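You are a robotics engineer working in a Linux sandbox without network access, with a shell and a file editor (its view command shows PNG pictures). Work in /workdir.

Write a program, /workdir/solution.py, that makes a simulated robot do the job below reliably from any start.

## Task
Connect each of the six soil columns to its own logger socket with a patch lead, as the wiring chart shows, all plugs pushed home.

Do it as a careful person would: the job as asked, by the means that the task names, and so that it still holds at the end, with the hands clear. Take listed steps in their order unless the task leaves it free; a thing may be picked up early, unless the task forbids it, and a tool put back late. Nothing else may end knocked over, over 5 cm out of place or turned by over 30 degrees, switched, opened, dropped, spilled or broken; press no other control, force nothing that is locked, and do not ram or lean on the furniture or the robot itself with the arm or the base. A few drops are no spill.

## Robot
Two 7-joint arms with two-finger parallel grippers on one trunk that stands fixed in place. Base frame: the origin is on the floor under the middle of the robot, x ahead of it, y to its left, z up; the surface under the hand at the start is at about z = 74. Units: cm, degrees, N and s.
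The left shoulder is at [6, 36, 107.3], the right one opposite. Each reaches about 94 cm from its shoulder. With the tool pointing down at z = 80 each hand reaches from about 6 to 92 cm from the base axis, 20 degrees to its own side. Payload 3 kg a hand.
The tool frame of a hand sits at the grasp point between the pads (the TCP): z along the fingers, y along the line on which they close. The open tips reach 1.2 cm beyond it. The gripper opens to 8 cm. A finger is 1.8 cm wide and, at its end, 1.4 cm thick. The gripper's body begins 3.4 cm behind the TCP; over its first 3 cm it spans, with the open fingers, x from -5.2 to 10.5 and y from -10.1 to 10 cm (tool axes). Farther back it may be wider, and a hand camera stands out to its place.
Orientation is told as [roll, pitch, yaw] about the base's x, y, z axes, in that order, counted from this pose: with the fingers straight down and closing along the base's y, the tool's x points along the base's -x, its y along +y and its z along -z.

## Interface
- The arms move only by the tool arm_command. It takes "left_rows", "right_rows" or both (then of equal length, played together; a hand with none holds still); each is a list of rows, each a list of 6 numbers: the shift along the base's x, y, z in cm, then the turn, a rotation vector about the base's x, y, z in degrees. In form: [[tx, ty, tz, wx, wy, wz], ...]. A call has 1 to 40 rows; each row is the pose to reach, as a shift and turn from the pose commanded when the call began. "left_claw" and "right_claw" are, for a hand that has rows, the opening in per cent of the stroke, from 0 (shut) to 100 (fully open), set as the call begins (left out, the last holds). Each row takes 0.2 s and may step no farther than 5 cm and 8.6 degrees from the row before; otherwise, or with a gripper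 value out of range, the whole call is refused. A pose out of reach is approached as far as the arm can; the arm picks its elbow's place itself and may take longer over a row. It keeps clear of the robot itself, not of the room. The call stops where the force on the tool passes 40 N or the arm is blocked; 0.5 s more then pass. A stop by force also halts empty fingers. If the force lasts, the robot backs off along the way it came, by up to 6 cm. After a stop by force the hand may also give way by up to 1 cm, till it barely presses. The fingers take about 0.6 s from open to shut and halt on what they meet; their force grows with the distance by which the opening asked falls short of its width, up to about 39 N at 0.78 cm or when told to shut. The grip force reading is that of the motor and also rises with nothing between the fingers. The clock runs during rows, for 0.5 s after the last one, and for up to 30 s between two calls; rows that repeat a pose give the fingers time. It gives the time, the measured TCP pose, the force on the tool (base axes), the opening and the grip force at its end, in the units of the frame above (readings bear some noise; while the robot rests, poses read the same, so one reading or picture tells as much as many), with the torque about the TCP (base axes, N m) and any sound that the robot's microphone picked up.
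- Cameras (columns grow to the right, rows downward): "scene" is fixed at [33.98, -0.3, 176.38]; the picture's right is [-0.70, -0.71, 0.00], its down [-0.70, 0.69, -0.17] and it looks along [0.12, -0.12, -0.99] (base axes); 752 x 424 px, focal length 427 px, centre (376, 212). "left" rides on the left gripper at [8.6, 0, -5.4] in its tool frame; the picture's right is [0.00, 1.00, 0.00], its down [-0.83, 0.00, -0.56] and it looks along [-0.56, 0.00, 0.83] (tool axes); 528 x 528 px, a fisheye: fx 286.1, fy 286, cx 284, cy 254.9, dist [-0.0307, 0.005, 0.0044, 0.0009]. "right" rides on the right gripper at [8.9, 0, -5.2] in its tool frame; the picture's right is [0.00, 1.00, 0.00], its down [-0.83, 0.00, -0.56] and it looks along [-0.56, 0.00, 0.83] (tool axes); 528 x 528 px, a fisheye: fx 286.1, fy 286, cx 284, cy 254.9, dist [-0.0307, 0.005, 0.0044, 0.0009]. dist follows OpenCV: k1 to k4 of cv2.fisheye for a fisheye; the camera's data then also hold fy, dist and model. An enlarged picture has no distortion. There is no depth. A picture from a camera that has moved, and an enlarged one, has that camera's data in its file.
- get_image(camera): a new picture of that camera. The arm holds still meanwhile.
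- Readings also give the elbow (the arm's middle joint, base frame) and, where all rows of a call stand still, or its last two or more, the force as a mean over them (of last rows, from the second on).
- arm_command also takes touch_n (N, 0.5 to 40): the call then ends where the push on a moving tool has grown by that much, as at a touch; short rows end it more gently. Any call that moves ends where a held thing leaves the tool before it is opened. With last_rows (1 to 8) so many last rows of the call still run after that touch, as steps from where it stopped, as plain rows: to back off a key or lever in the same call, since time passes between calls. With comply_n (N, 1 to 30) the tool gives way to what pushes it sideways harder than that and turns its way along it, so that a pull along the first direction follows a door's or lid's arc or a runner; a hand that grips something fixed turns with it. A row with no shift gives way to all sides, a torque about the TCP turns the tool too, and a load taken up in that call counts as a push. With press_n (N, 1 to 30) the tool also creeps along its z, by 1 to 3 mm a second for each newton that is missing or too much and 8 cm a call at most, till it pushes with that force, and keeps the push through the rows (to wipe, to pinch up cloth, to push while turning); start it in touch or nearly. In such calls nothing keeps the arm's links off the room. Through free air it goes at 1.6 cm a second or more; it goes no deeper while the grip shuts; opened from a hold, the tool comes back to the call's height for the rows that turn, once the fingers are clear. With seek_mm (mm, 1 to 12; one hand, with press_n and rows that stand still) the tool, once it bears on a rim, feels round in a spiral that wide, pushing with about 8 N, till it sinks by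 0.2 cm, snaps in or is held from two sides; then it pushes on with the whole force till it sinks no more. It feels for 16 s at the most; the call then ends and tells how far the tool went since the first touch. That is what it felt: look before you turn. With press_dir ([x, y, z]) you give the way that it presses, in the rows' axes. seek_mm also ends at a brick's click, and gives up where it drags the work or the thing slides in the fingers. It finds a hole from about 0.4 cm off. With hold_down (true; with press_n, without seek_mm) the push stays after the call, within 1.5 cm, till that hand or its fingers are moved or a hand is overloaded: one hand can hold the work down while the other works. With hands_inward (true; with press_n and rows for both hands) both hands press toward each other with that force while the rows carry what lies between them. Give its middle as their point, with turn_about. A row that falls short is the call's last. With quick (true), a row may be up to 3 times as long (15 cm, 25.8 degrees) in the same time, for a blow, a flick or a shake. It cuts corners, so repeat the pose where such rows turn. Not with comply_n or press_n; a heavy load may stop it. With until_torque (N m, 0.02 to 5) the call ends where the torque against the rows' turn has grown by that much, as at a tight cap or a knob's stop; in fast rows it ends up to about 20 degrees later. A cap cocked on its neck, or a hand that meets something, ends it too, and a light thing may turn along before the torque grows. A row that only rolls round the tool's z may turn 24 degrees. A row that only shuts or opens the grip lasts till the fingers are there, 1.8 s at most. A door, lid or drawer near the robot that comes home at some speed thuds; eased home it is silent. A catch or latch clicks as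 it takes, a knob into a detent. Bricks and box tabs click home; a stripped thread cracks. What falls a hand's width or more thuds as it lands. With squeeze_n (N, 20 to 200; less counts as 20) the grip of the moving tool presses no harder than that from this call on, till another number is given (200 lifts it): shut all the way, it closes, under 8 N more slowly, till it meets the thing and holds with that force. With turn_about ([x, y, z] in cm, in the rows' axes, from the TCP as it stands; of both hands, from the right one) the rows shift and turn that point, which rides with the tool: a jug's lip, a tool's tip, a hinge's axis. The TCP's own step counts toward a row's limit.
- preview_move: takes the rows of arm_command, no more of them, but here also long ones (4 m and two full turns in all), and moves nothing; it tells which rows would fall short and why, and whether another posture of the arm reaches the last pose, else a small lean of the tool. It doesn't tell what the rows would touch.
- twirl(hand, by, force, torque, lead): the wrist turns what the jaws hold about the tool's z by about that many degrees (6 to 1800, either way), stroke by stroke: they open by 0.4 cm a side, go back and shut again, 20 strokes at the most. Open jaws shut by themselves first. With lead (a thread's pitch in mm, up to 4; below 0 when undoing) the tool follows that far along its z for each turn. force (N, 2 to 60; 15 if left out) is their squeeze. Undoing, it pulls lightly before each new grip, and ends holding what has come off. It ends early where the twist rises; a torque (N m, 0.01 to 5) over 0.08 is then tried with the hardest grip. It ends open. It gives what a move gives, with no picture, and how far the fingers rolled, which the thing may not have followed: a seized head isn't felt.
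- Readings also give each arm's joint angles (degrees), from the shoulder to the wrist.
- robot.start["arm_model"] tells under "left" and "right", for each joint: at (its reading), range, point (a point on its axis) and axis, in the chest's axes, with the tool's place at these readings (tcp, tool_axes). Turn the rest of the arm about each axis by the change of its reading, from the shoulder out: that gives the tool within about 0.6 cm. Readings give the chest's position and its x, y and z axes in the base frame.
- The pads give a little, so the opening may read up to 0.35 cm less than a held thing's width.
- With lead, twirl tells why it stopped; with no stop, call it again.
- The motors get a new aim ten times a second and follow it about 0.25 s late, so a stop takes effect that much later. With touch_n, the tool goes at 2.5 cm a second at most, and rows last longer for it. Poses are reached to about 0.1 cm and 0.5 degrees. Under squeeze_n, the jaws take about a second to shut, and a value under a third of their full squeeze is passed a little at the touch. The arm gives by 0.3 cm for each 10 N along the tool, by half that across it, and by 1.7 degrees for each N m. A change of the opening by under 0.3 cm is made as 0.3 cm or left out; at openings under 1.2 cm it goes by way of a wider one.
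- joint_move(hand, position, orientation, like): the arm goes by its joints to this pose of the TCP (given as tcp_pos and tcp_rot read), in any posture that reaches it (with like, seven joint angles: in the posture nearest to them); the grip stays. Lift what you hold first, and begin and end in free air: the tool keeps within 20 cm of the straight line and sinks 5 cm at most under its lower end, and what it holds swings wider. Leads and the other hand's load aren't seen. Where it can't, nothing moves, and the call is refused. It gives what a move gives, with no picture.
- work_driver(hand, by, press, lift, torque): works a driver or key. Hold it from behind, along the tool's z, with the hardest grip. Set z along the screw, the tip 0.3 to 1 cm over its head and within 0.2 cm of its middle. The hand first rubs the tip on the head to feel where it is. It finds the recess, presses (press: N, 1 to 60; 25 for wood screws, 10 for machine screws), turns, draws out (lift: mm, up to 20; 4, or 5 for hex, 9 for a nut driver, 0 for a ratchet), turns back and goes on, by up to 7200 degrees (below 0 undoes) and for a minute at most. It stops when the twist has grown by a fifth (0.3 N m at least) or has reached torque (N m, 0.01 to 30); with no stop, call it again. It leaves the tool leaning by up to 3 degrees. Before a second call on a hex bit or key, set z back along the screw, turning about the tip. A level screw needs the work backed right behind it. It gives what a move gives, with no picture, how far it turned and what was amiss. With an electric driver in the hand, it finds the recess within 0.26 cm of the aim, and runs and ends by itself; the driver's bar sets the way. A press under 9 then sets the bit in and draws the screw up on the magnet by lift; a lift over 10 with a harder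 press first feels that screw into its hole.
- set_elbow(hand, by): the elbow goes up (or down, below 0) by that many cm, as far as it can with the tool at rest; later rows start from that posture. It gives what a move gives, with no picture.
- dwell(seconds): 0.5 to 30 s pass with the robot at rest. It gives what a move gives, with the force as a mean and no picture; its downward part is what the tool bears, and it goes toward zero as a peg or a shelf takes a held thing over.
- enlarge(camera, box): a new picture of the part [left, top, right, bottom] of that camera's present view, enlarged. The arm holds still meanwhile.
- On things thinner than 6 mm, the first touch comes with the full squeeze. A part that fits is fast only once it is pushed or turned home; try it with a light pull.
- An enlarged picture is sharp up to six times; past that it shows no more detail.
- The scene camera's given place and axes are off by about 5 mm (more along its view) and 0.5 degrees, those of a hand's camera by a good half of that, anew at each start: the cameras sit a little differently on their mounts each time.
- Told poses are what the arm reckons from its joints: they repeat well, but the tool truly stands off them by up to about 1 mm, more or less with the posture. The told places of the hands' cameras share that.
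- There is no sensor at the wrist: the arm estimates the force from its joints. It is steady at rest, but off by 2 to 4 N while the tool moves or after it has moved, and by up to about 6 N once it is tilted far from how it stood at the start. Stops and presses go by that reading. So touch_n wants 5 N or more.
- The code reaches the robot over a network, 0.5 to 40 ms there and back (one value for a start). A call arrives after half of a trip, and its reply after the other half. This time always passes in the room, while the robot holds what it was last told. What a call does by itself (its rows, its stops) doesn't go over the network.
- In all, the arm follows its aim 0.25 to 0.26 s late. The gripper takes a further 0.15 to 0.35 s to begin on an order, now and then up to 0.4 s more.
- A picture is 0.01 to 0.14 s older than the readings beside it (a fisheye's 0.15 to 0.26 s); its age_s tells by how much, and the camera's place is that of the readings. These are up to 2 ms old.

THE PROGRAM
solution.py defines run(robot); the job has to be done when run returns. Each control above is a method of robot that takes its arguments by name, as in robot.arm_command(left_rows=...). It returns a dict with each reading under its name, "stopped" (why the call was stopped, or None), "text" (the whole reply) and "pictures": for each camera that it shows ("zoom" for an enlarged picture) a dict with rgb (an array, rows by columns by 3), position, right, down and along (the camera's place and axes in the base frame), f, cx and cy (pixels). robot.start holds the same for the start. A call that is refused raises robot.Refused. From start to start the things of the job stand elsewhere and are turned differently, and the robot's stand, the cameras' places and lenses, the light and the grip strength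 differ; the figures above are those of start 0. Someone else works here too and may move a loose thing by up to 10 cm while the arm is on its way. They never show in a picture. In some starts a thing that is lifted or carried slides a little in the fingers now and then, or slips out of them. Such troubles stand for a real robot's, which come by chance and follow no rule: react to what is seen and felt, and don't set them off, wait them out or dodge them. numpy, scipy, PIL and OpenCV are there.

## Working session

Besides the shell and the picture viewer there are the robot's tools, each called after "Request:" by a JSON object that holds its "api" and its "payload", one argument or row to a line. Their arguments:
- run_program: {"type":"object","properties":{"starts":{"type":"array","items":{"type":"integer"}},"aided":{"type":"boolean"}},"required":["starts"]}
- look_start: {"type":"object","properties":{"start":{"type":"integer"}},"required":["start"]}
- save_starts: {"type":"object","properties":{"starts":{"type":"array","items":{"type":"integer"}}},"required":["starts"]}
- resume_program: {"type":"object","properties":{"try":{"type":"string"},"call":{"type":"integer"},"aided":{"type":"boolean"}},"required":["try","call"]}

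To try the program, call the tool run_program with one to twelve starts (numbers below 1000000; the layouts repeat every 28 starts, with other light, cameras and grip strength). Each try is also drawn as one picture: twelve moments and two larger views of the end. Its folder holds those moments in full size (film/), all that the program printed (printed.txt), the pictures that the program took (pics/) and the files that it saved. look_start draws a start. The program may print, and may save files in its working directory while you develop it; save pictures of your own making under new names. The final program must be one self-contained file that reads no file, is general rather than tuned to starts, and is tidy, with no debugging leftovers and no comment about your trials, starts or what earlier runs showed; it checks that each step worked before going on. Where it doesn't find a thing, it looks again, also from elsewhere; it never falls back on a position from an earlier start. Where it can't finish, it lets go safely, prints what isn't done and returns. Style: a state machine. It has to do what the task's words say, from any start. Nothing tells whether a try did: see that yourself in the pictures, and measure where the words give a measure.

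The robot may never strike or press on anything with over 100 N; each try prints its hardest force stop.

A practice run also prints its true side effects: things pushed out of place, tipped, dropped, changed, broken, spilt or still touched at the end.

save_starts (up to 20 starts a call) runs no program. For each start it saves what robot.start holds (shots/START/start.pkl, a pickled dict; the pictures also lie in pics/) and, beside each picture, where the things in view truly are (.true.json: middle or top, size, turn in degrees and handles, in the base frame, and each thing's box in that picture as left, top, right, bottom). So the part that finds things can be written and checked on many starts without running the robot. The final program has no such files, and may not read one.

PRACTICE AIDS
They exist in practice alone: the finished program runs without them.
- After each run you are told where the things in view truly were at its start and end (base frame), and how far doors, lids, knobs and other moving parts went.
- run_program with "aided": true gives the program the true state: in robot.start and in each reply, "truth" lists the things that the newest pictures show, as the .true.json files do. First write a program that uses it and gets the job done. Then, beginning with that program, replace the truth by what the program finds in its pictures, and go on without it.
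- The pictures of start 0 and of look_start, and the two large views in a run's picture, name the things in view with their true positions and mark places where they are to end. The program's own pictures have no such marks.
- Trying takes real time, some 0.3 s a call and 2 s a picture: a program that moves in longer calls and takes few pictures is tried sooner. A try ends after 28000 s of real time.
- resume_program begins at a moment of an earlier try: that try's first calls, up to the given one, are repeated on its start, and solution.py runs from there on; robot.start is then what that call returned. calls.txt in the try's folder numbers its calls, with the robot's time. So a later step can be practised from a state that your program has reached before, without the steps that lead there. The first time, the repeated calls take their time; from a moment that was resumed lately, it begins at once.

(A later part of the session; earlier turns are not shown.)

Request:
{"api": "run_program", "payload": {
  "starts": [106,109,134,137,162,165]
}}

```text
start 106: the program ran to its end; ended at 1097 s after 418 calls; force stops 0; side effects: none; picture: runs/026_start106/film.png
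truly, at the start (base frame, cm): red patch lead middle [47.2, 11.8, 74.3]; red jack plug middle [45.6, -2.8, 74.6], turned 83.0 degrees; red jack plug middle [49.6, -2.7, 74.6], turned 76.0 degrees; yellow patch lead middle [41.6, -37.2, 74.1]; yellow jack plug middle [44.1, -22.7, 74.6], turned -104.0 degrees; yellow jack plug middle [47.9, -23.9, 74.6], turned -15.0 degrees; green patch lead middle [61.0, 22.2, 74.3]; green jack plug middle [55.3, 8.5, 74.6], turned 86.0 degrees; green jack plug middle [59.1, 7.6, 74.6], turned -105.0 degrees; blue patch lead middle [55.4, -34.1, 74.4]; blue jack plug middle [51.9, -19.9, 74.6], turned -91.0 degrees; blue jack plug middle [56.2, -19.2, 74.6], turned -85.0 degrees; purple patch lead middle [61.7, 13.9, 74.4]; purple jack plug middle [63.0, -1.0, 74.6], turned 145.0 degrees; purple jack plug middle [66.6, 0.5, 74.6], turned 103.0 degrees; orange patch lead middle [55.6, -23.0, 74.3]
truly, at the end (base frame, cm): red patch lead middle [57.0, 11.0, 76.1]; red jack plug middle [70.9, 2.2, 78.5], turned -44.0 degrees; red jack plug middle [70.9, 19.5, 78.5], turned 141.0 degrees; yellow patch lead middle [57.1, -25.3, 77.1]; yellow jack plug middle [70.9, -33.5, 78.5], turned -90.0 degrees; yellow jack plug middle [70.9, -16.3, 78.5], turned -90.0 degrees; green patch lead middle [59.3, 11.4, 76.2]; green jack plug middle [70.9, -5.2, 78.5], turned -55.0 degrees; green jack plug middle [70.9, 28.0, 78.5], turned 96.0 degrees; blue patch lead middle [57.7, -13.3, 75.9]; blue jack plug middle [70.9, -1.5, 78.5], turned -21.0 degrees; blue jack plug middle [70.9, -25.0, 78.5], turned 38.0 degrees; purple patch lead middle [57.9, 0.5, 76.0]; purple jack plug middle [70.9, -12.6, 78.5], turned -105.0 degrees; purple jack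 plug middle [70.9, 11.0, 78.5], turned -150.0 degrees; orange patch lead middle [59.5, -25.7, 75.9]
All six columns are connected. {'pick': 12, 'haul': 4, 'gather': 1, 'push_home': 12, 'reseat': 0, 'recover': 0}

start 109: the program ran to its end; ended at 1139 s after 416 calls; force stops 1, the hardest at 40 N; side effects: none; picture: runs/026_start109/film.png
truly, at the start (base frame, cm): red patch lead middle [49.7, 10.8, 74.5]; red jack plug middle [45.2, -2.4, 74.6], turned 50.0 degrees; red jack plug middle [48.8, -4.1, 74.6], turned 80.0 degrees; yellow patch lead middle [42.2, -35.3, 74.1]; yellow jack plug middle [46.9, -21.3, 74.6], turned -27.0 degrees; yellow jack plug middle [50.5, -23.1, 74.6], turned -23.0 degrees; green patch lead middle [50.1, 18.4, 74.3]; green jack plug middle [53.4, 4.0, 74.6], turned 112.0 degrees; green jack plug middle [57.1, 5.4, 74.6], turned 158.0 degrees; blue patch lead middle [56.5, -35.3, 74.3]; blue jack plug middle [54.5, -20.7, 74.6], turned 81.0 degrees; blue jack plug middle [58.5, -20.7, 74.6], turned 93.0 degrees; purple patch lead middle [60.8, 12.9, 74.3]; purple jack plug middle [66.5, -0.8, 74.6], turned 151.0 degrees; purple jack plug middle [69.9, 1.3, 74.6], turned 95.0 degrees; orange patch lead middle [63.2, -28.8, 74.3]
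truly, at the end (base frame, cm): red patch lead middle [59.5, 10.9, 76.2]; red jack plug middle [70.9, -5.1, 78.5], turned -110.0 degrees; red jack plug middle [70.9, 28.0, 78.5], turned -119.0 degrees; yellow patch lead middle [57.0, -24.5, 76.0]; yellow jack plug middle [70.9, -16.3, 78.5], turned 110.0 degrees; yellow jack plug middle [70.9, -33.5, 78.5], turned -22.0 degrees; green patch lead middle [57.0, 11.2, 76.1]; green jack plug middle [70.9, 2.2, 78.5], turned -28.0 degrees; green jack plug middle [70.9, 19.5, 78.5], turned -99.0 degrees; blue patch lead middle [57.7, -13.7, 76.1]; blue jack plug middle [70.9, -1.5, 78.5], turned -80.0 degrees; blue jack plug middle [70.9, -25.0, 78.5], turned 26.0 degrees; purple patch lead middle [57.7, -0.8, 75.8]; purple jack plug middle [70.9, -12.6, 78.5], turned -114.0 degrees; purple jack plug middle [70.9, 11.0, 78.5], turned -161.0 degrees; orange patch lead middle [59.4, -25.6, 76.2]
All six columns are connected. {'pick': 12, 'haul': 5, 'gather': 0, 'push_home': 12, 'reseat': 0, 'recover': 0}

start 134: the program ran to its end; ended at 1128 s after 425 calls; force stops 0; side effects: none; picture: runs/026_start134/film.png
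truly, at the start (base frame, cm): red patch lead middle [47.2, 11.8, 74.3]; red jack plug middle [45.6, -2.8, 74.6], turned 83.0 degrees; red jack plug middle [49.6, -2.7, 74.6], turned 76.0 degrees; yellow patch lead middle [41.6, -37.2, 74.1]; yellow jack plug middle [44.1, -22.7, 74.6], turned -104.0 degrees; yellow jack plug middle [47.9, -23.9, 74.6], turned -15.0 degrees; green patch lead middle [61.0, 22.2, 74.3]; green jack plug middle [55.3, 8.5, 74.6], turned 86.0 degrees; green jack plug middle [59.1, 7.6, 74.6], turned -105.0 degrees; blue patch lead middle [55.4, -34.1, 74.4]; blue jack plug middle [51.9, -19.9, 74.6], turned -91.0 degrees; blue jack plug middle [56.2, -19.2, 74.6], turned -85.0 degrees; purple patch lead middle [61.7, 13.9, 74.4]; purple jack plug middle [63.0, -1.0, 74.6], turned 145.0 degrees; purple jack plug middle [66.6, 0.5, 74.6], turned 103.0 degrees; orange patch lead middle [55.6, -23.0, 74.3]
truly, at the end (base frame, cm): red patch lead middle [57.0, 11.0, 76.1]; red jack plug middle [70.9, 2.2, 78.5], turned -88.0 degrees; red jack plug middle [70.9, 19.5, 78.5], turned -103.0 degrees; yellow patch lead middle [57.0, -25.1, 76.1]; yellow jack plug middle [70.9, -16.3, 78.5], turned -150.0 degrees; yellow jack plug middle [70.9, -33.5, 78.5], turned -67.0 degrees; green patch lead middle [61.6, 11.5, 76.6]; green jack plug middle [70.9, 28.0, 78.5], turned 111.0 degrees; green jack plug middle [70.9, -5.2, 78.5], turned -100.0 degrees; blue patch lead middle [57.8, -13.6, 75.7]; blue jack plug middle [70.9, -1.5, 78.5], turned -52.0 degrees; blue jack plug middle [70.9, -25.0, 78.5], turned 55.0 degrees; purple patch lead middle [59.4, -0.7, 76.1]; purple jack plug middle [70.9, 11.0, 78.5], turned 146.0 degrees; purple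 jack plug middle [70.9, -12.6, 78.5], turned -84.0 degrees; orange patch lead middle [59.2, -25.4, 76.1]
All six columns are connected. {'pick': 13, 'haul': 3, 'gather': 0, 'push_home': 12, 'reseat': 0, 'recover': 1}

start 137: the program ran to its end; ended at 1297 s after 477 calls; force stops 0; side effects: none; picture: runs/026_start137/film.png
truly, at the start (base frame, cm): red patch lead middle [49.7, 10.8, 74.5]; red jack plug middle [45.2, -2.4, 74.6], turned 50.0 degrees; red jack plug middle [48.8, -4.1, 74.6], turned 80.0 degrees; yellow patch lead middle [42.2, -35.3, 74.1]; yellow jack plug middle [46.9, -21.3, 74.6], turned -27.0 degrees; yellow jack plug middle [50.5, -23.1, 74.6], turned -23.0 degrees; green patch lead middle [50.1, 18.4, 74.3]; green jack plug middle [53.4, 4.0, 74.6], turned 112.0 degrees; green jack plug middle [57.1, 5.4, 74.6], turned 158.0 degrees; blue patch lead middle [56.5, -35.3, 74.3]; blue jack plug middle [54.5, -20.7, 74.6], turned 81.0 degrees; blue jack plug middle [58.5, -20.7, 74.6], turned 93.0 degrees; purple patch lead middle [60.8, 12.9, 74.3]; purple jack plug middle [66.5, -0.8, 74.6], turned 151.0 degrees; purple jack plug middle [69.9, 1.3, 74.6], turned 95.0 degrees; orange patch lead middle [63.2, -28.8, 74.3]
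truly, at the end (base frame, cm): red patch lead middle [59.5, 10.9, 76.2]; red jack plug middle [70.9, -5.1, 78.5], turned -106.0 degrees; red jack plug middle [70.9, 28.0, 78.5], turned 180.0 degrees; yellow patch lead middle [57.4, -25.9, 75.8]; yellow jack plug middle [70.9, -16.3, 78.5], turned -84.0 degrees; yellow jack plug middle [70.9, -33.5, 78.5], turned 40.0 degrees; green patch lead middle [57.0, 10.7, 76.0]; green jack plug middle [70.9, 2.2, 78.5], turned -95.0 degrees; green jack plug middle [70.9, 19.5, 78.5], turned -107.0 degrees; blue patch lead middle [57.9, -13.5, 75.9]; blue jack plug middle [70.9, -1.5, 78.5], turned -81.0 degrees; blue jack plug middle [70.9, -25.0, 78.5], turned -81.0 degrees; purple patch lead middle [57.7, -0.8, 75.7]; purple jack plug middle [70.9, -12.6, 78.5], turned -121.0 degrees; purple jack plug middle [70.9, 11.0, 78.5], turned -125.0 degrees; orange patch lead middle [59.3, -25.6, 76.2]
All six columns are connected. {'pick': 14, 'haul': 6, 'gather': 0, 'push_home': 12, 'reseat': 0, 'recover': 2}

start 162: the program ran to its end; ended at 1172 s after 435 calls; force stops 0; side effects: none; picture: runs/026_start162/film.png
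truly, at the start (base frame, cm): red patch lead middle [47.2, 11.8, 74.3]; red jack plug middle [45.6, -2.8, 74.6], turned 83.0 degrees; red jack plug middle [49.6, -2.7, 74.6], turned 76.0 degrees; yellow patch lead middle [41.6, -37.2, 74.1]; yellow jack plug middle [44.1, -22.7, 74.6], turned -104.0 degrees; yellow jack plug middle [47.9, -23.9, 74.6], turned -15.0 degrees; green patch lead middle [61.0, 22.2, 74.3]; green jack plug middle [55.3, 8.5, 74.6], turned 86.0 degrees; green jack plug middle [59.1, 7.6, 74.6], turned -105.0 degrees; blue patch lead middle [55.4, -34.1, 74.4]; blue jack plug middle [51.9, -19.9, 74.6], turned -91.0 degrees; blue jack plug middle [56.2, -19.2, 74.6], turned -85.0 degrees; purple patch lead middle [61.7, 13.9, 74.4]; purple jack plug middle [63.0, -1.0, 74.6], turned 145.0 degrees; purple jack plug middle [66.6, 0.5, 74.6], turned 103.0 degrees; orange patch lead middle [55.6, -23.0, 74.3]
truly, at the end (base frame, cm): red patch lead middle [57.0, 11.2, 76.1]; red jack plug middle [70.9, 2.2, 78.5], turned -40.0 degrees; red jack plug middle [70.9, 19.5, 78.5], turned -120.0 degrees; yellow patch lead middle [57.0, -25.0, 76.1]; yellow jack plug middle [70.9, -16.3, 78.5], turned -146.0 degrees; yellow jack plug middle [70.9, -33.5, 78.5], turned 58.0 degrees; green patch lead middle [59.2, 11.4, 76.2]; green jack plug middle [70.9, -5.2, 78.5], turned -102.0 degrees; green jack plug middle [70.9, 28.0, 78.5], turned -158.0 degrees; blue patch lead middle [57.8, -14.1, 75.7]; blue jack plug middle [70.9, -1.5, 78.5], turned -54.0 degrees; blue jack plug middle [70.9, -25.0, 78.5], turned 40.0 degrees; purple patch lead middle [58.0, 0.2, 76.0]; purple jack plug middle [70.9, -12.6, 78.5], turned 110.0 degrees; purple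 jack plug middle [70.9, 11.0, 78.5], turned -103.0 degrees; orange patch lead middle [59.3, -25.5, 76.0]
All six columns are connected. {'pick': 12, 'haul': 5, 'gather': 0, 'push_home': 12, 'reseat': 0, 'recover': 0}

start 165: the program ran to its end; ended at 1220 s after 433 calls; force stops 0; side effects: none; picture: runs/026_start165/film.png
truly, at the start (base frame, cm): red patch lead middle [49.7, 10.8, 74.5]; red jack plug middle [45.2, -2.4, 74.6], turned 50.0 degrees; red jack plug middle [48.8, -4.1, 74.6], turned 80.0 degrees; yellow patch lead middle [42.2, -35.3, 74.1]; yellow jack plug middle [46.9, -21.3, 74.6], turned -27.0 degrees; yellow jack plug middle [50.5, -23.1, 74.6], turned -23.0 degrees; green patch lead middle [50.1, 18.4, 74.3]; green jack plug middle [53.4, 4.0, 74.6], turned 112.0 degrees; green jack plug middle [57.1, 5.4, 74.6], turned 158.0 degrees; blue patch lead middle [56.5, -35.3, 74.3]; blue jack plug middle [54.5, -20.7, 74.6], turned 81.0 degrees; blue jack plug middle [58.5, -20.7, 74.6], turned 93.0 degrees; purple patch lead middle [60.8, 12.9, 74.3]; purple jack plug middle [66.5, -0.8, 74.6], turned 151.0 degrees; purple jack plug middle [69.9, 1.3, 74.6], turned 95.0 degrees; orange patch lead middle [63.2, -28.8, 74.3]
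truly, at the end (base frame, cm): red patch lead middle [59.4, 11.4, 76.1]; red jack plug middle [70.8, -5.1, 78.5], turned -109.0 degrees; red jack plug middle [70.9, 28.0, 78.5], turned -162.0 degrees; yellow patch lead middle [57.0, -25.0, 76.3]; yellow jack plug middle [70.9, -16.3, 78.5], turned -117.0 degrees; yellow jack plug middle [70.9, -33.5, 78.5], turned 0.0 degrees; green patch lead middle [57.0, 11.2, 76.0]; green jack plug middle [70.9, 2.2, 78.5], turned -19.0 degrees; green jack plug middle [70.9, 19.5, 78.5], turned -119.0 degrees; blue patch lead middle [57.7, -13.4, 76.1]; blue jack plug middle [70.8, -1.5, 78.5], turned -83.0 degrees; blue jack plug middle [70.9, -25.0, 78.5], turned 48.0 degrees; purple patch lead middle [57.7, -0.7, 75.8]; purple jack plug middle [70.9, -12.6, 78.5], turned -117.0 degrees; purple jack plug middle [70.9, 11.0, 78.5], turned -157.0 degrees; orange patch lead middle [61.8, -26.2, 76.3]
All six columns are connected. {'pick': 12, 'haul': 4, 'gather': 0, 'push_home': 13, 'reseat': 1, 'recover': 0}
```

```bash
cd /workdir && cp -r src src_run026 && python3 st.py 026_start106 026_start109 026_start134 026_start137 | cut -c1-1500
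```

```text
##### 026_start106

@36 pick bl9 (-16,-12,95°,.56) ff ok
@60 pick bl1 (-20,-13,91°,.64) f ok
@88 pick or11 (-12,-2,63°,.72) fC ok
@111 pick or3 (-16,-6,69°,.69) f ok
@135 haul ye10 [46,-23,41°] [45,-22,26°] CC r L5 GATHER
@152 haul ye10 [58,-10,38°] [60,-11,38°] CC r L12 h0.7
@169 pick ye10 (-16,-6,70°,.74) ff ok
@192 pick ye5 (-21,-6,94°,.73) f ok
@217 haul pu8 [63,-1,-66°] [67,1,-60°]  l L29 h0.8
@235 pick pu8 (-15,-1,-70°,.71) ff ok
@258 pick pu4 (-25,-0,-83°,.81) f ok
@281 haul gr6 [57,10,-121°] [56,9,167°] fC l L26 h0.2
@298 pick gr6 (-15,18,-96°,.79) ff ok
@322 pick gr2 (-25,20,-112°,.86) f ok
@346 pick re7 (-22,4,-81°,.82) ff ok
@369 pick re0 (-26,5,-85°,.78) f ok
##### 026_start109

@37 haul pu8 [67,-1,-59°] [70,1,-53°]  l L27 h0.2
@55 pick pu8 (-15,-5,-85°,.79) ff ok
@78 pick pu4 (-24,-5,-83°,.82) f ok
@101 haul re6 [45,-2,-116°] [49,-4,-115°] Cf l L29 h0.7
@118 pick re6 (-21,-1,-131°,.85) ff ok
@141 pick re2 (-25,10,-96°,.71) f ok
@165 haul gr7 [57,6,-67°] [53,4,-69°] CC l L27 h0.3 FORCE174
@182 pick gr7 (-17,18,-104°,.82) ff ok
@205 pick gr0 (-24,20,-102°,.86) f ok
@230 pick bl9 (-13,-14,90°,.59) ff ok
@253 pick bl1 (-16,-10,56°,.66) f ok
@277 haul or11 [63,-15,83°] [67,-15,81°]  r L27 h0.3
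@294 pick or11 (-16,2,100°,.73) ff ok
@319 pick or3 (-22,-3,76°,.84) f ok
@343 haul ye10 [51,-23,64°] [50,-16,50°] ff r L5
@343 pick ye10 (-21,-16,64°,.77) ff ok
@367 pick ye5 (-22,-9,50°,.74) f ok
##### 026_start134

@36 pick bl9 (-16,-12,96°,.56) ff ok
@60 pick bl1 (-20,-13,93°,.69) f ok
@84 haul or11 [60,-10,61°] [57,-8,76°] fC r L28 h0.3
@101 pick or11 (-17,-1,109°,.81) ff ok
@124 pick or3 (-25,-10,73°,.69) f ok
@149 pick ye10 (-26,-17,41°,.75) ff ok
@173 pick ye5 (-28,-10,89°,.73) f ok
@196 haul pu8 [63,-1,-64°] [67,1,-60°]  l L29 h0.5
@215 pick pu8 (-20,14,-116°,.89) ff !!229 the purple plug has turned in the fingers
@237 pick pu8 (-24,13,-107°,.88) ff ok
@261 pick pu4 (-11,14,-59°,.82) f ok
@284 haul gr6 [55,9,-106°] [57,9,-120°] CC l L28 h0.2
@301 pick gr6 (-24,20,-110°,.90) f ok
@325 pick gr2 (-14,20,-89°,.80) f ok
@348 pick re7 (-23,5,-87°,.89) ff ok
@376 pick re0 (-26,7,-89°,.81) f ok
##### 026_start137

@37 haul pu8 [66,-1,-56°] [70,1,-57°]  l L27 h0.2
@55 pick pu8 (-16,-5,-87°,.79) ff ok
@78 pick pu4 (-24,-5,-87°,.88) f ok
@101 haul re6 [45,-2,-111°] [49,-4,-115°] ff l L29 h0.7
@118 pick re6 (-20,-2,-122°,.86) ff ok
@143 pick re2 (-24,9,-105°,.79) f ok
@167 haul gr7 [53,4,-67°] [57,6,-69°] CC l L27 h0.3
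@184 pick gr7 (-17,18,-103°,.87) ff ok
@207 pick gr0 (-24,20,-101°,.87) f ok
@232 pick bl9 (-13,-14,90°,.68) ff ok
@255 pick bl1 (-16,-10,57°,.75) f ok
@279 haul or11 [67,-15,81°] [63,-14,83°]  r L27 h0.3
@296 pick or11 (-16,2,102°,.83) ff ok
@321 pick or3 (-22,-3,74°,.89) f ok
@345 haul ye10 [51,-23,57°] [50,-15,48°] ff r L5
@345 pick ye10 (-22,-16,57°,.88) ff ok
@369 pick ye5 (-22,-8,49°,.76) f !!381 the yellow plug has turned in the fingers
@389 pick ye5 (-12,-8,20°,.78) f !!401 the yellow plug has turned in the fingers
@408 haul ye5 [58,-16,13°] f r L5 h0.7
@426 pick ye5 (-21,-2,64°,.85) f ok
```

View /workdir/runs/026_start106/film.png

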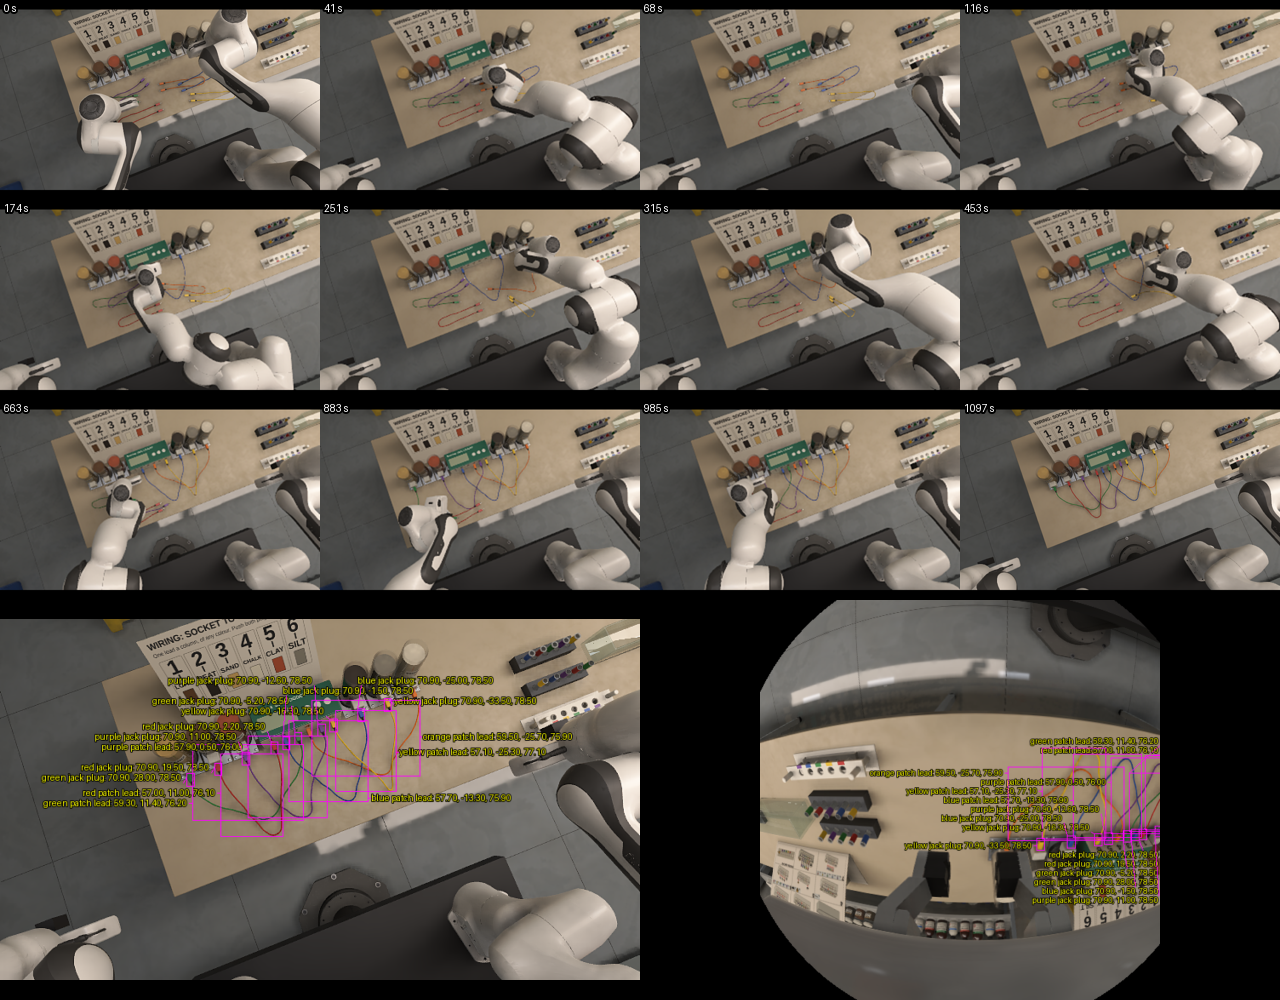

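```bash
cd /workdir && cat src/a_base.py
```

```text
"""Wire six soil columns to a logger with patch leads, as the wiring chart shows.

Lengths are in cm, angles in degrees. The rig frame has its origin on the bench under the
middle of the logger's face, u into the rig, v to the left and w up.
"""
from collections import Counter, namedtuple
from itertools import product

import cv2
import numpy as np
from scipy import ndimage
from scipy.optimize import least_squares, linear_sum_assignment, minimize
from scipy.spatial import cKDTree
from scipy.spatial.transform import Rotation

BENCH_Z, BENCH_EDGE_U = 74.0, -31.0
UP = np.array([0.0, 0.0, 1.0])

# The rig: logger sockets 1 to 6, then the columns' sockets from left to right.
SOCKET_V = np.array([9.25, 5.55, 1.85, -1.85, -5.55, -9.25, 35.0, 26.5, 18.0, -18.0, -26.5, -35.0])
SOCKET_W = 4.5
LOGGER_SOCKETS, COLUMN_SOCKETS = range(6), range(6, 12)
LOGGER_DEPTH, LOGGER_HALF_WIDTH, LOGGER_HEIGHT = 9.0, 12.0, 9.0
COLUMN_U, COLUMN_RADIUS, COLUMN_HEIGHT, SOIL_HEIGHT = 5.7, 3.3, 16.5, 14.25
SWATCH_U, SWATCH_W, SWATCH_PITCH, CHART_LEAN = 17.7, 10.85, 6.4, 30.0

# A plug, measured from the middle of its square body.
BODY_HALF_LENGTH, BODY_HALF_WIDTH, PIN_LENGTH, BOOT_LENGTH = 1.3, 0.6, 1.4, 1.0
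SEATED_U = -0.97  # where that middle stands when the plug is home
PLUG_PITCHES = (0.0, -14.0, -22.0, -30.0, -40.0)  # at which a plug may rest on the bench
LEAD_LENGTH, LEG_LENGTH = 52.0, 24.0  # a lead is springy and keeps a bend between two straight legs
LEAD_HUES = {"red": 358.0, "orange": 26.0, "yellow": 52.0, "green": 135.0, "blue": 226.0, "purple": 268.0}
GREY_TINT = 0.2 * np.exp(1j * np.radians(215.0))

# The hand.
FINGER_HALF_WIDTH, FINGER_THICKNESS, FINGER_REACH, FULL_GAP = 0.9, 1.4, 1.18, 8.0
SIDE = {"left": 1, "right": -1}
SHOULDER = np.array([6.0, 36.0, 107.3])
WRIST_BACK, WRIST_OFFSET, ARM_LENGTH, OUT_OF_REACH = 20.7, 8.8, 69.5, 200.0
NATURAL_POSTURE = [0.0, 10.0, 0.0, 115.0, 0.0, 65.0, 0.0]
PARK = np.array([40.0, 50.0, 108.0])
CRUISE_Z = BENCH_Z + 18.0
GRIP_TILT, GRIP_BACK = 22.0, 0.95  # so held, a plug goes home before the hand meets the rig
OPEN_GAP = 2.3
RUN_UP = 8.0  # a whole lead is laid down with this much drag, or a leg may buckle aside
RELEASE_HEIGHT = 1.4  # of the fingertips, which then open over whatever lies on the bench
GUARD_N, SEEK_N, SEATED_N = 10.0, 29.0, 15.0
PUSH_DEPTH, PUSH_GAIN = 0.7, 0.06  # how far the arm's aim runs ahead of a plug, and how that grows push by push
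ENTRY_PITCH = 1.5  # nose up, since the wrist gives under the push

Pose = namedtuple("Pose", "xyz yaw tilt")
Plug = namedtuple("Plug", "xyz yaw score pitch", defaults=(1.0, 0.0))
Spot = namedtuple("Spot", "xyz yaw length")
CableGrip = namedtuple("CableGrip", "hand pose gap spot trailing by_bend")


class Setback(Exception):
    """A step did not work out; the job goes on from a fresh look at the bench."""


def heard(reply, sound):
    return any(line.startswith("heard") and sound in line for line in reply["text"].splitlines())


def heading(yaw):
    return np.array([np.cos(np.radians(yaw)), np.sin(np.radians(yaw)), 0.0])


def direction(yaw, pitch):
    return np.cos(np.radians(pitch)) * heading(yaw) + np.sin(np.radians(pitch)) * UP


def bearing(vector):
    return np.degrees(np.arctan2(vector[1], vector[0]))


def wrap(angle):
    return (angle + 180.0) % 360.0 - 180.0


def tool_axes(yaw, tilt, roll=0.0):
    """Tool axes (columns) with the fingers tilted from straight down toward the heading."""
    return Rotation.from_euler("xyz", [roll, -tilt, yaw], degrees=True).as_matrix() * [-1.0, 1.0, -1.0]


def tip_drop(tilt):
    """How far the lowest edge of the fingertips lies under the TCP."""
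    return FINGER_REACH * np.cos(np.radians(tilt)) + FINGER_HALF_WIDTH * abs(np.sin(np.radians(tilt)))


class View:
    """A picture with its camera model."""

    def __init__(self, picture, shift=0.0):
        self.rgb = picture["rgb"].astype(np.float32)
        self.position = np.array(picture["position"], float) + shift
        left, _, right = np.linalg.svd(np.array([picture["right"], picture["down"], picture["along"]], float).T)
        self.axes = left @ right
        self.focal = np.array([picture["f"], picture.get("fy", picture["f"])])
        self.centre = np.array([picture["cx"], picture["cy"]])
        self.dist = np.array(picture["dist"]) if picture.get("model") == "fisheye" else None

    def project(self, points):
        local = (np.asarray(points, float) - self.position) @ self.axes
        if self.dist is None:
            return self.centre + self.focal * local[..., :2] / np.maximum(local[..., 2:], 1e-3)
        radius = np.hypot(local[..., 0], local[..., 1]) + 1e-9
        angle = np.arctan2(radius, local[..., 2])
        bent = angle * np.polyval(np.r_[self.dist[::-1], 1.0], angle ** 2)
        return self.centre + self.focal * local[..., :2] * (bent / radius)[..., None]

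    def colours(self, points):
        return sample(self.rgb, self.project(points))


def sample(image, pixels):
    """Interpolated image values at a two-dimensional array of pixel positions; zero outside."""
    pixels = np.clip(pixels, -1e4, 1e4).astype(np.float32)
    return cv2.remap(image, pixels[..., 0], pixels[..., 1], cv2.INTER_LINEAR)


def grid(origin, row_axis, row_span, column_axis, column_span, cell):
    """Points of a plane patch, as an array of rows by columns."""
    rows = np.arange(row_span[0], row_span[1] + cell / 2, cell)
    columns = np.arange(column_span[0], column_span[1] + cell / 2, cell)
    return origin + rows[:, None, None] * row_axis + columns[None, :, None] * column_axis


class Hand:
    """One arm: moves in terms of position, heading and tilt, and takes calibrated pictures."""

    def __init__(self, robot, name):
        self.robot, self.name, self.side = robot, name, SIDE[name]
        self.shoulder = SHOULDER * [1, self.side, 1]
        self.mount_error = np.zeros(3)
        self.white = None
        self.shut = self.heard_pop = False
        self.yaw = 0.0
        self.read(robot.start)

    def read(self, reply):
        roll, pitch, yaw = reply[self.name + "_tcp_rot"]
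        self.xyz = np.array(reply[self.name + "_tcp_pos"], float)
        self.axes = tool_axes(yaw, -pitch, roll)
        self.yaw += wrap(yaw - self.yaw)
        self.tilt = -pitch
        self.gap = reply[self.name + "_finger_gap"]
        self.force = np.array(reply[self.name + "_ft_force"], float)
        self.joints = reply[self.name + "_joint angles"]
        self.stopped = bool(reply["stopped"])
        self.heard_pop |= heard(reply, "pop")

    @property
    def pose(self):
        return Pose(self.xyz, self.yaw, self.tilt)

    def twist(self, pose):
        """How far the heading of a pose lies from the middle of the wrist's range."""
        return wrap(pose.yaw - bearing(pose.xyz - self.shoulder) + 45.0 * self.side)

    def unwound(self, pose):
        """The same pose with its heading inside the range that the wrist can turn through."""
        middle = bearing(pose.xyz - self.shoulder) - 45.0 * self.side
        return pose._replace(yaw=middle + self.twist(pose))

    def strain(self, *poses):
        """How awkward the worst of these poses is: the arm's extension, plus penalties."""
        def strain_at(pose):
            along = direction(pose.yaw, pose.tilt - 90.0)
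            arm = pose.xyz - WRIST_BACK * along - self.shoulder
            extension = np.hypot(arm @ along, np.linalg.norm(arm - (arm @ along) * along) - WRIST_OFFSET)
            twist = self.twist(pose) * self.side
            folded = twist > 0.0 and pose.tilt > 5.0 and np.linalg.norm((pose.xyz - self.shoulder)[:2]) < 46.0
            return max(extension, 50.0) + 0.3 * max(abs(twist) - 110.0, 0.0) + 25.0 * folded + OUT_OF_REACH * (extension > ARM_LENGTH)

        return max(map(strain_at, poses))

    def rows_to(self, poses):
        return [[*map(float, pose.xyz - self.xyz),
                 *map(float, Rotation.from_matrix(tool_axes(pose.yaw, pose.tilt) @ self.axes.T).as_rotvec(degrees=True))]
                for pose in poses]

    def path(self, waypoints, step, turn):
        poses, last = [], self.pose
        for goal in waypoints:
            angle = np.hypot(goal.yaw - last.yaw, goal.tilt - last.tilt)
            count = int(np.ceil(max(np.linalg.norm(goal.xyz - last.xyz) / step, angle / turn, 1e-6)))
            poses += [Pose(*(a + (b - a) * (k + 1) / count for a, b in zip(last, goal))) for k in range(count)]
            last = goal
        return poses

    def command(self, rows, gap=None, **options):
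        options[self.name + "_rows"] = rows
        if gap is not None:
            self.shut = gap == 0.0
            options[self.name + "_claw"] = float(np.clip(100.0 * gap / FULL_GAP, 0.0, 100.0))
        reply = self.robot.arm_command(**options)
        self.read(reply)
        return reply

    def move(self, *waypoints, step=4.0, turn=7.5, gap=None, **options):
        """Pass through the waypoints and come to rest; tell whether the last one was reached."""
        poses = self.path(waypoints, step, turn)
        poses += poses[-1:] * 2
        while poses:
            count = 1
            while count < min(len(poses), 40) and abs(poses[count].yaw - self.yaw) < 140.0:
                count += 1
            if self.command(self.rows_to(poses[:count]), gap, **options)["stopped"]:
                return False
            if np.linalg.norm(self.xyz - poses[count - 1].xyz) > 0.8:
                return False
            poses = poses[count:]
        return abs(self.yaw - waypoints[-1].yaw) < 3.0

    def go(self, *waypoints, **options):
        if not self.move(*waypoints, **options):
            raise Setback(f"the {self.name} hand did not get to {np.round(waypoints[-1].xyz, 1)}")

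    def travel(self, goal, gap=None):
        """Go to a pose with nothing in the hand, by way of a height that clears the columns; below that, feel the way."""
        height = max(CRUISE_Z, min(self.xyz[2], goal.xyz[2]))
        over = [pose._replace(xyz=np.r_[pose.xyz[:2], max(pose.xyz[2], height)]) for pose in (self.pose, goal)]
        if np.linalg.norm((goal.xyz - self.xyz)[:2]) < 3.0 and abs(goal.yaw - self.yaw) < 20.0:
            over = []
        if goal.xyz[2] >= CRUISE_Z:
            return self.move(*over, goal, gap=gap)
        return (not over or self.move(*over, gap=gap)) and self.move(goal, gap=gap, touch_n=GUARD_N)

    def straighten(self, pose):
        """Go by the joints to a pose high over the bench, which puts a wandering elbow back."""
        self.read(self.robot.joint_move(hand=self.name, position=pose.xyz.tolist(), like=NATURAL_POSTURE,
                                        orientation=[0.0, -float(pose.tilt), float(wrap(pose.yaw))]))
        self.yaw = wrap(self.yaw)

    def retire(self, pose):
        """Travel to a pose high over the bench and end there in the arm's natural posture."""
        arrived = np.linalg.norm(pose.xyz - self.xyz) < 0.5 and abs(pose.yaw - self.yaw) < 3.0 or self.travel(pose)
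        if not arrived and self.stopped:
            raise Setback(f"something holds the {self.name} hand back")
        if not arrived or max(abs(self.joints[2]), abs(self.joints[4])) > 40.0:
            self.straighten(pose)

    def park(self):
        self.retire(Pose(PARK * [1, self.side, 1], 0.0, 0.0))

    def shifted(self, shift):
        return Pose(self.xyz + shift, self.yaw, self.tilt)

    def hover(self, height):
        """Go up or down, as far as nothing resists, till the fingertips are that far over the bench."""
        rise = BENCH_Z + height + tip_drop(self.tilt) - self.xyz[2]
        if abs(rise) > 0.3:
            self.move(self.shifted(rise * UP), touch_n=GUARD_N)

    def set_gap(self, gap):
        self.command([[0.0] * 6] * 6, gap)

    def look(self, box=None):
        if box is None:
            picture = self.robot.get_image(camera=self.name)["pictures"][self.name]
        else:
            picture = self.robot.enlarge(camera=self.name, box=[int(round(b)) for b in box])["pictures"]["zoom"]
        return View(picture, self.axes @ self.mount_error)

    def pixel_of(self, point):
        """Where a point would show in this hand's plain picture now."""
        start = self.robot.start
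        roll, pitch, yaw = start[self.name + "_tcp_rot"]
        local = (point - self.xyz) @ self.axes - self.mount_error
        return View(start["pictures"][self.name]).project(
            start[self.name + "_tcp_pos"] + tool_axes(yaw, -pitch, roll) @ local)

    def look_closely(self, point, half_size):
        """An enlarged picture round a point, half_size pixels of the plain picture to each side."""
        size = self.robot.start["pictures"][self.name]["rgb"].shape[0]
        middle = np.clip(self.pixel_of(point), half_size, size - half_size)
        return self.look(np.r_[middle - half_size, middle + half_size])


def fit_outline(view, image, outline, start, spread, reaches):
    """Fit a model's outline to the places where the image falls off most steeply outward.

    outline(params) gives points on the model's edges and their outward normals in the picture.
    Returns the parameters and the share of the points that lie on an edge.
    """
    params = np.array(start, float)
    for reach in reaches:
        place, normals = outline(params)
        offsets = np.arange(-reach - 3.0, reach + 3.01, 0.5)
        pixels = view.project(place(params))
        profiles = sample(image, pixels[:, None] + offsets[None, :, None] * normals[:, None])
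        fall = -ndimage.gaussian_filter1d(profiles, 2.5, axis=1, order=1, mode="nearest")[:, 6:-6]
        offsets = offsets[6:-6]
        best = np.argmax(fall * (1.0 - 0.3 * (offsets / reach) ** 2), axis=1)
        strength = np.maximum(fall[np.arange(len(best)), best], 0.0)
        weights = np.clip(strength / (0.5 * np.median(strength) + 1e-9), 0.0, 1.0)
        targets = pixels + offsets[best, None] * normals

        def misfit(values):
            return np.sum((view.project(place(values)) - targets) * normals, axis=1)

        params = least_squares(lambda values: np.r_[weights * misfit(values), (values - start) / spread],
                               params, loss="cauchy", f_scale=max(1.0, reach / 6.0)).x
    return params, float(np.mean((np.abs(misfit(params)) < 2.0) & (weights > 0.5)))


def pad_outline(gap):
    """Points (tool frame) on the edges of the black pads as the hand's camera sees them, and outward steps."""
    points, steps = [], []
    for side in (-1.0, 1.0):
        for first, last, outward in (((0.88, 0.1, 0.87), (0.88, 0.75, 0.87), (0.0, 0.0, 1.0)),
                                     ((-0.88, -0.01, 0.7), (-0.88, -0.01, -0.45), (0.0, -1.0, 0.0)),
                                     ((-0.88, 0.1, -0.6), (-0.88, 0.7, -0.6), (0.0, 0.0, -1.0))):
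            edge = (np.linspace(first, last, 12) + [0.0, gap / 2, 0.0]) * [1.0, side, 1.0]
            points.append(edge)
            steps.append(np.tile(np.multiply(outward, [1.0, side, 1.0]), (len(edge), 1)))
    return np.vstack(points), np.vstack(steps)


def measure_mount(hand):
    """Find how far the camera sits off its told place from where it sees the open pads."""
    centre = hand.pixel_of(hand.xyz)
    view = hand.look(np.r_[centre - [160, 100], centre + [160, 80]])
    points, steps = pad_outline(hand.gap)

    def place(error):
        return hand.xyz + (points - error) @ hand.axes.T

    def outline(error):
        normals = view.project(place(error) + 0.05 * steps @ hand.axes.T) - view.project(place(error))
        return place, normals / np.linalg.norm(normals, axis=1, keepdims=True)

    darkness = -view.rgb.mean(axis=2)
    smooth = cv2.GaussianBlur(np.log(8.0 - darkness), (0, 0), 1.5)
    span = np.arange(-0.9, 0.91, 0.075)
    trials = np.stack(np.meshgrid(span, span, span), axis=-1).reshape(-1, 1, 3)
    pixels, normals = view.project(place(trials)), outline(np.zeros(3))[1]
    contrast = np.clip(sample(smooth, pixels + 3 * normals) - sample(smooth, pixels - 3 * normals), -0.8, 0.8)
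    rough = trials[np.argmax(contrast.sum(axis=1)), 0]
    error, share = fit_outline(view, darkness, outline, rough, np.full(3, 1.0), (5.0, 3.0))
    return hand.mount_error + error, share
```

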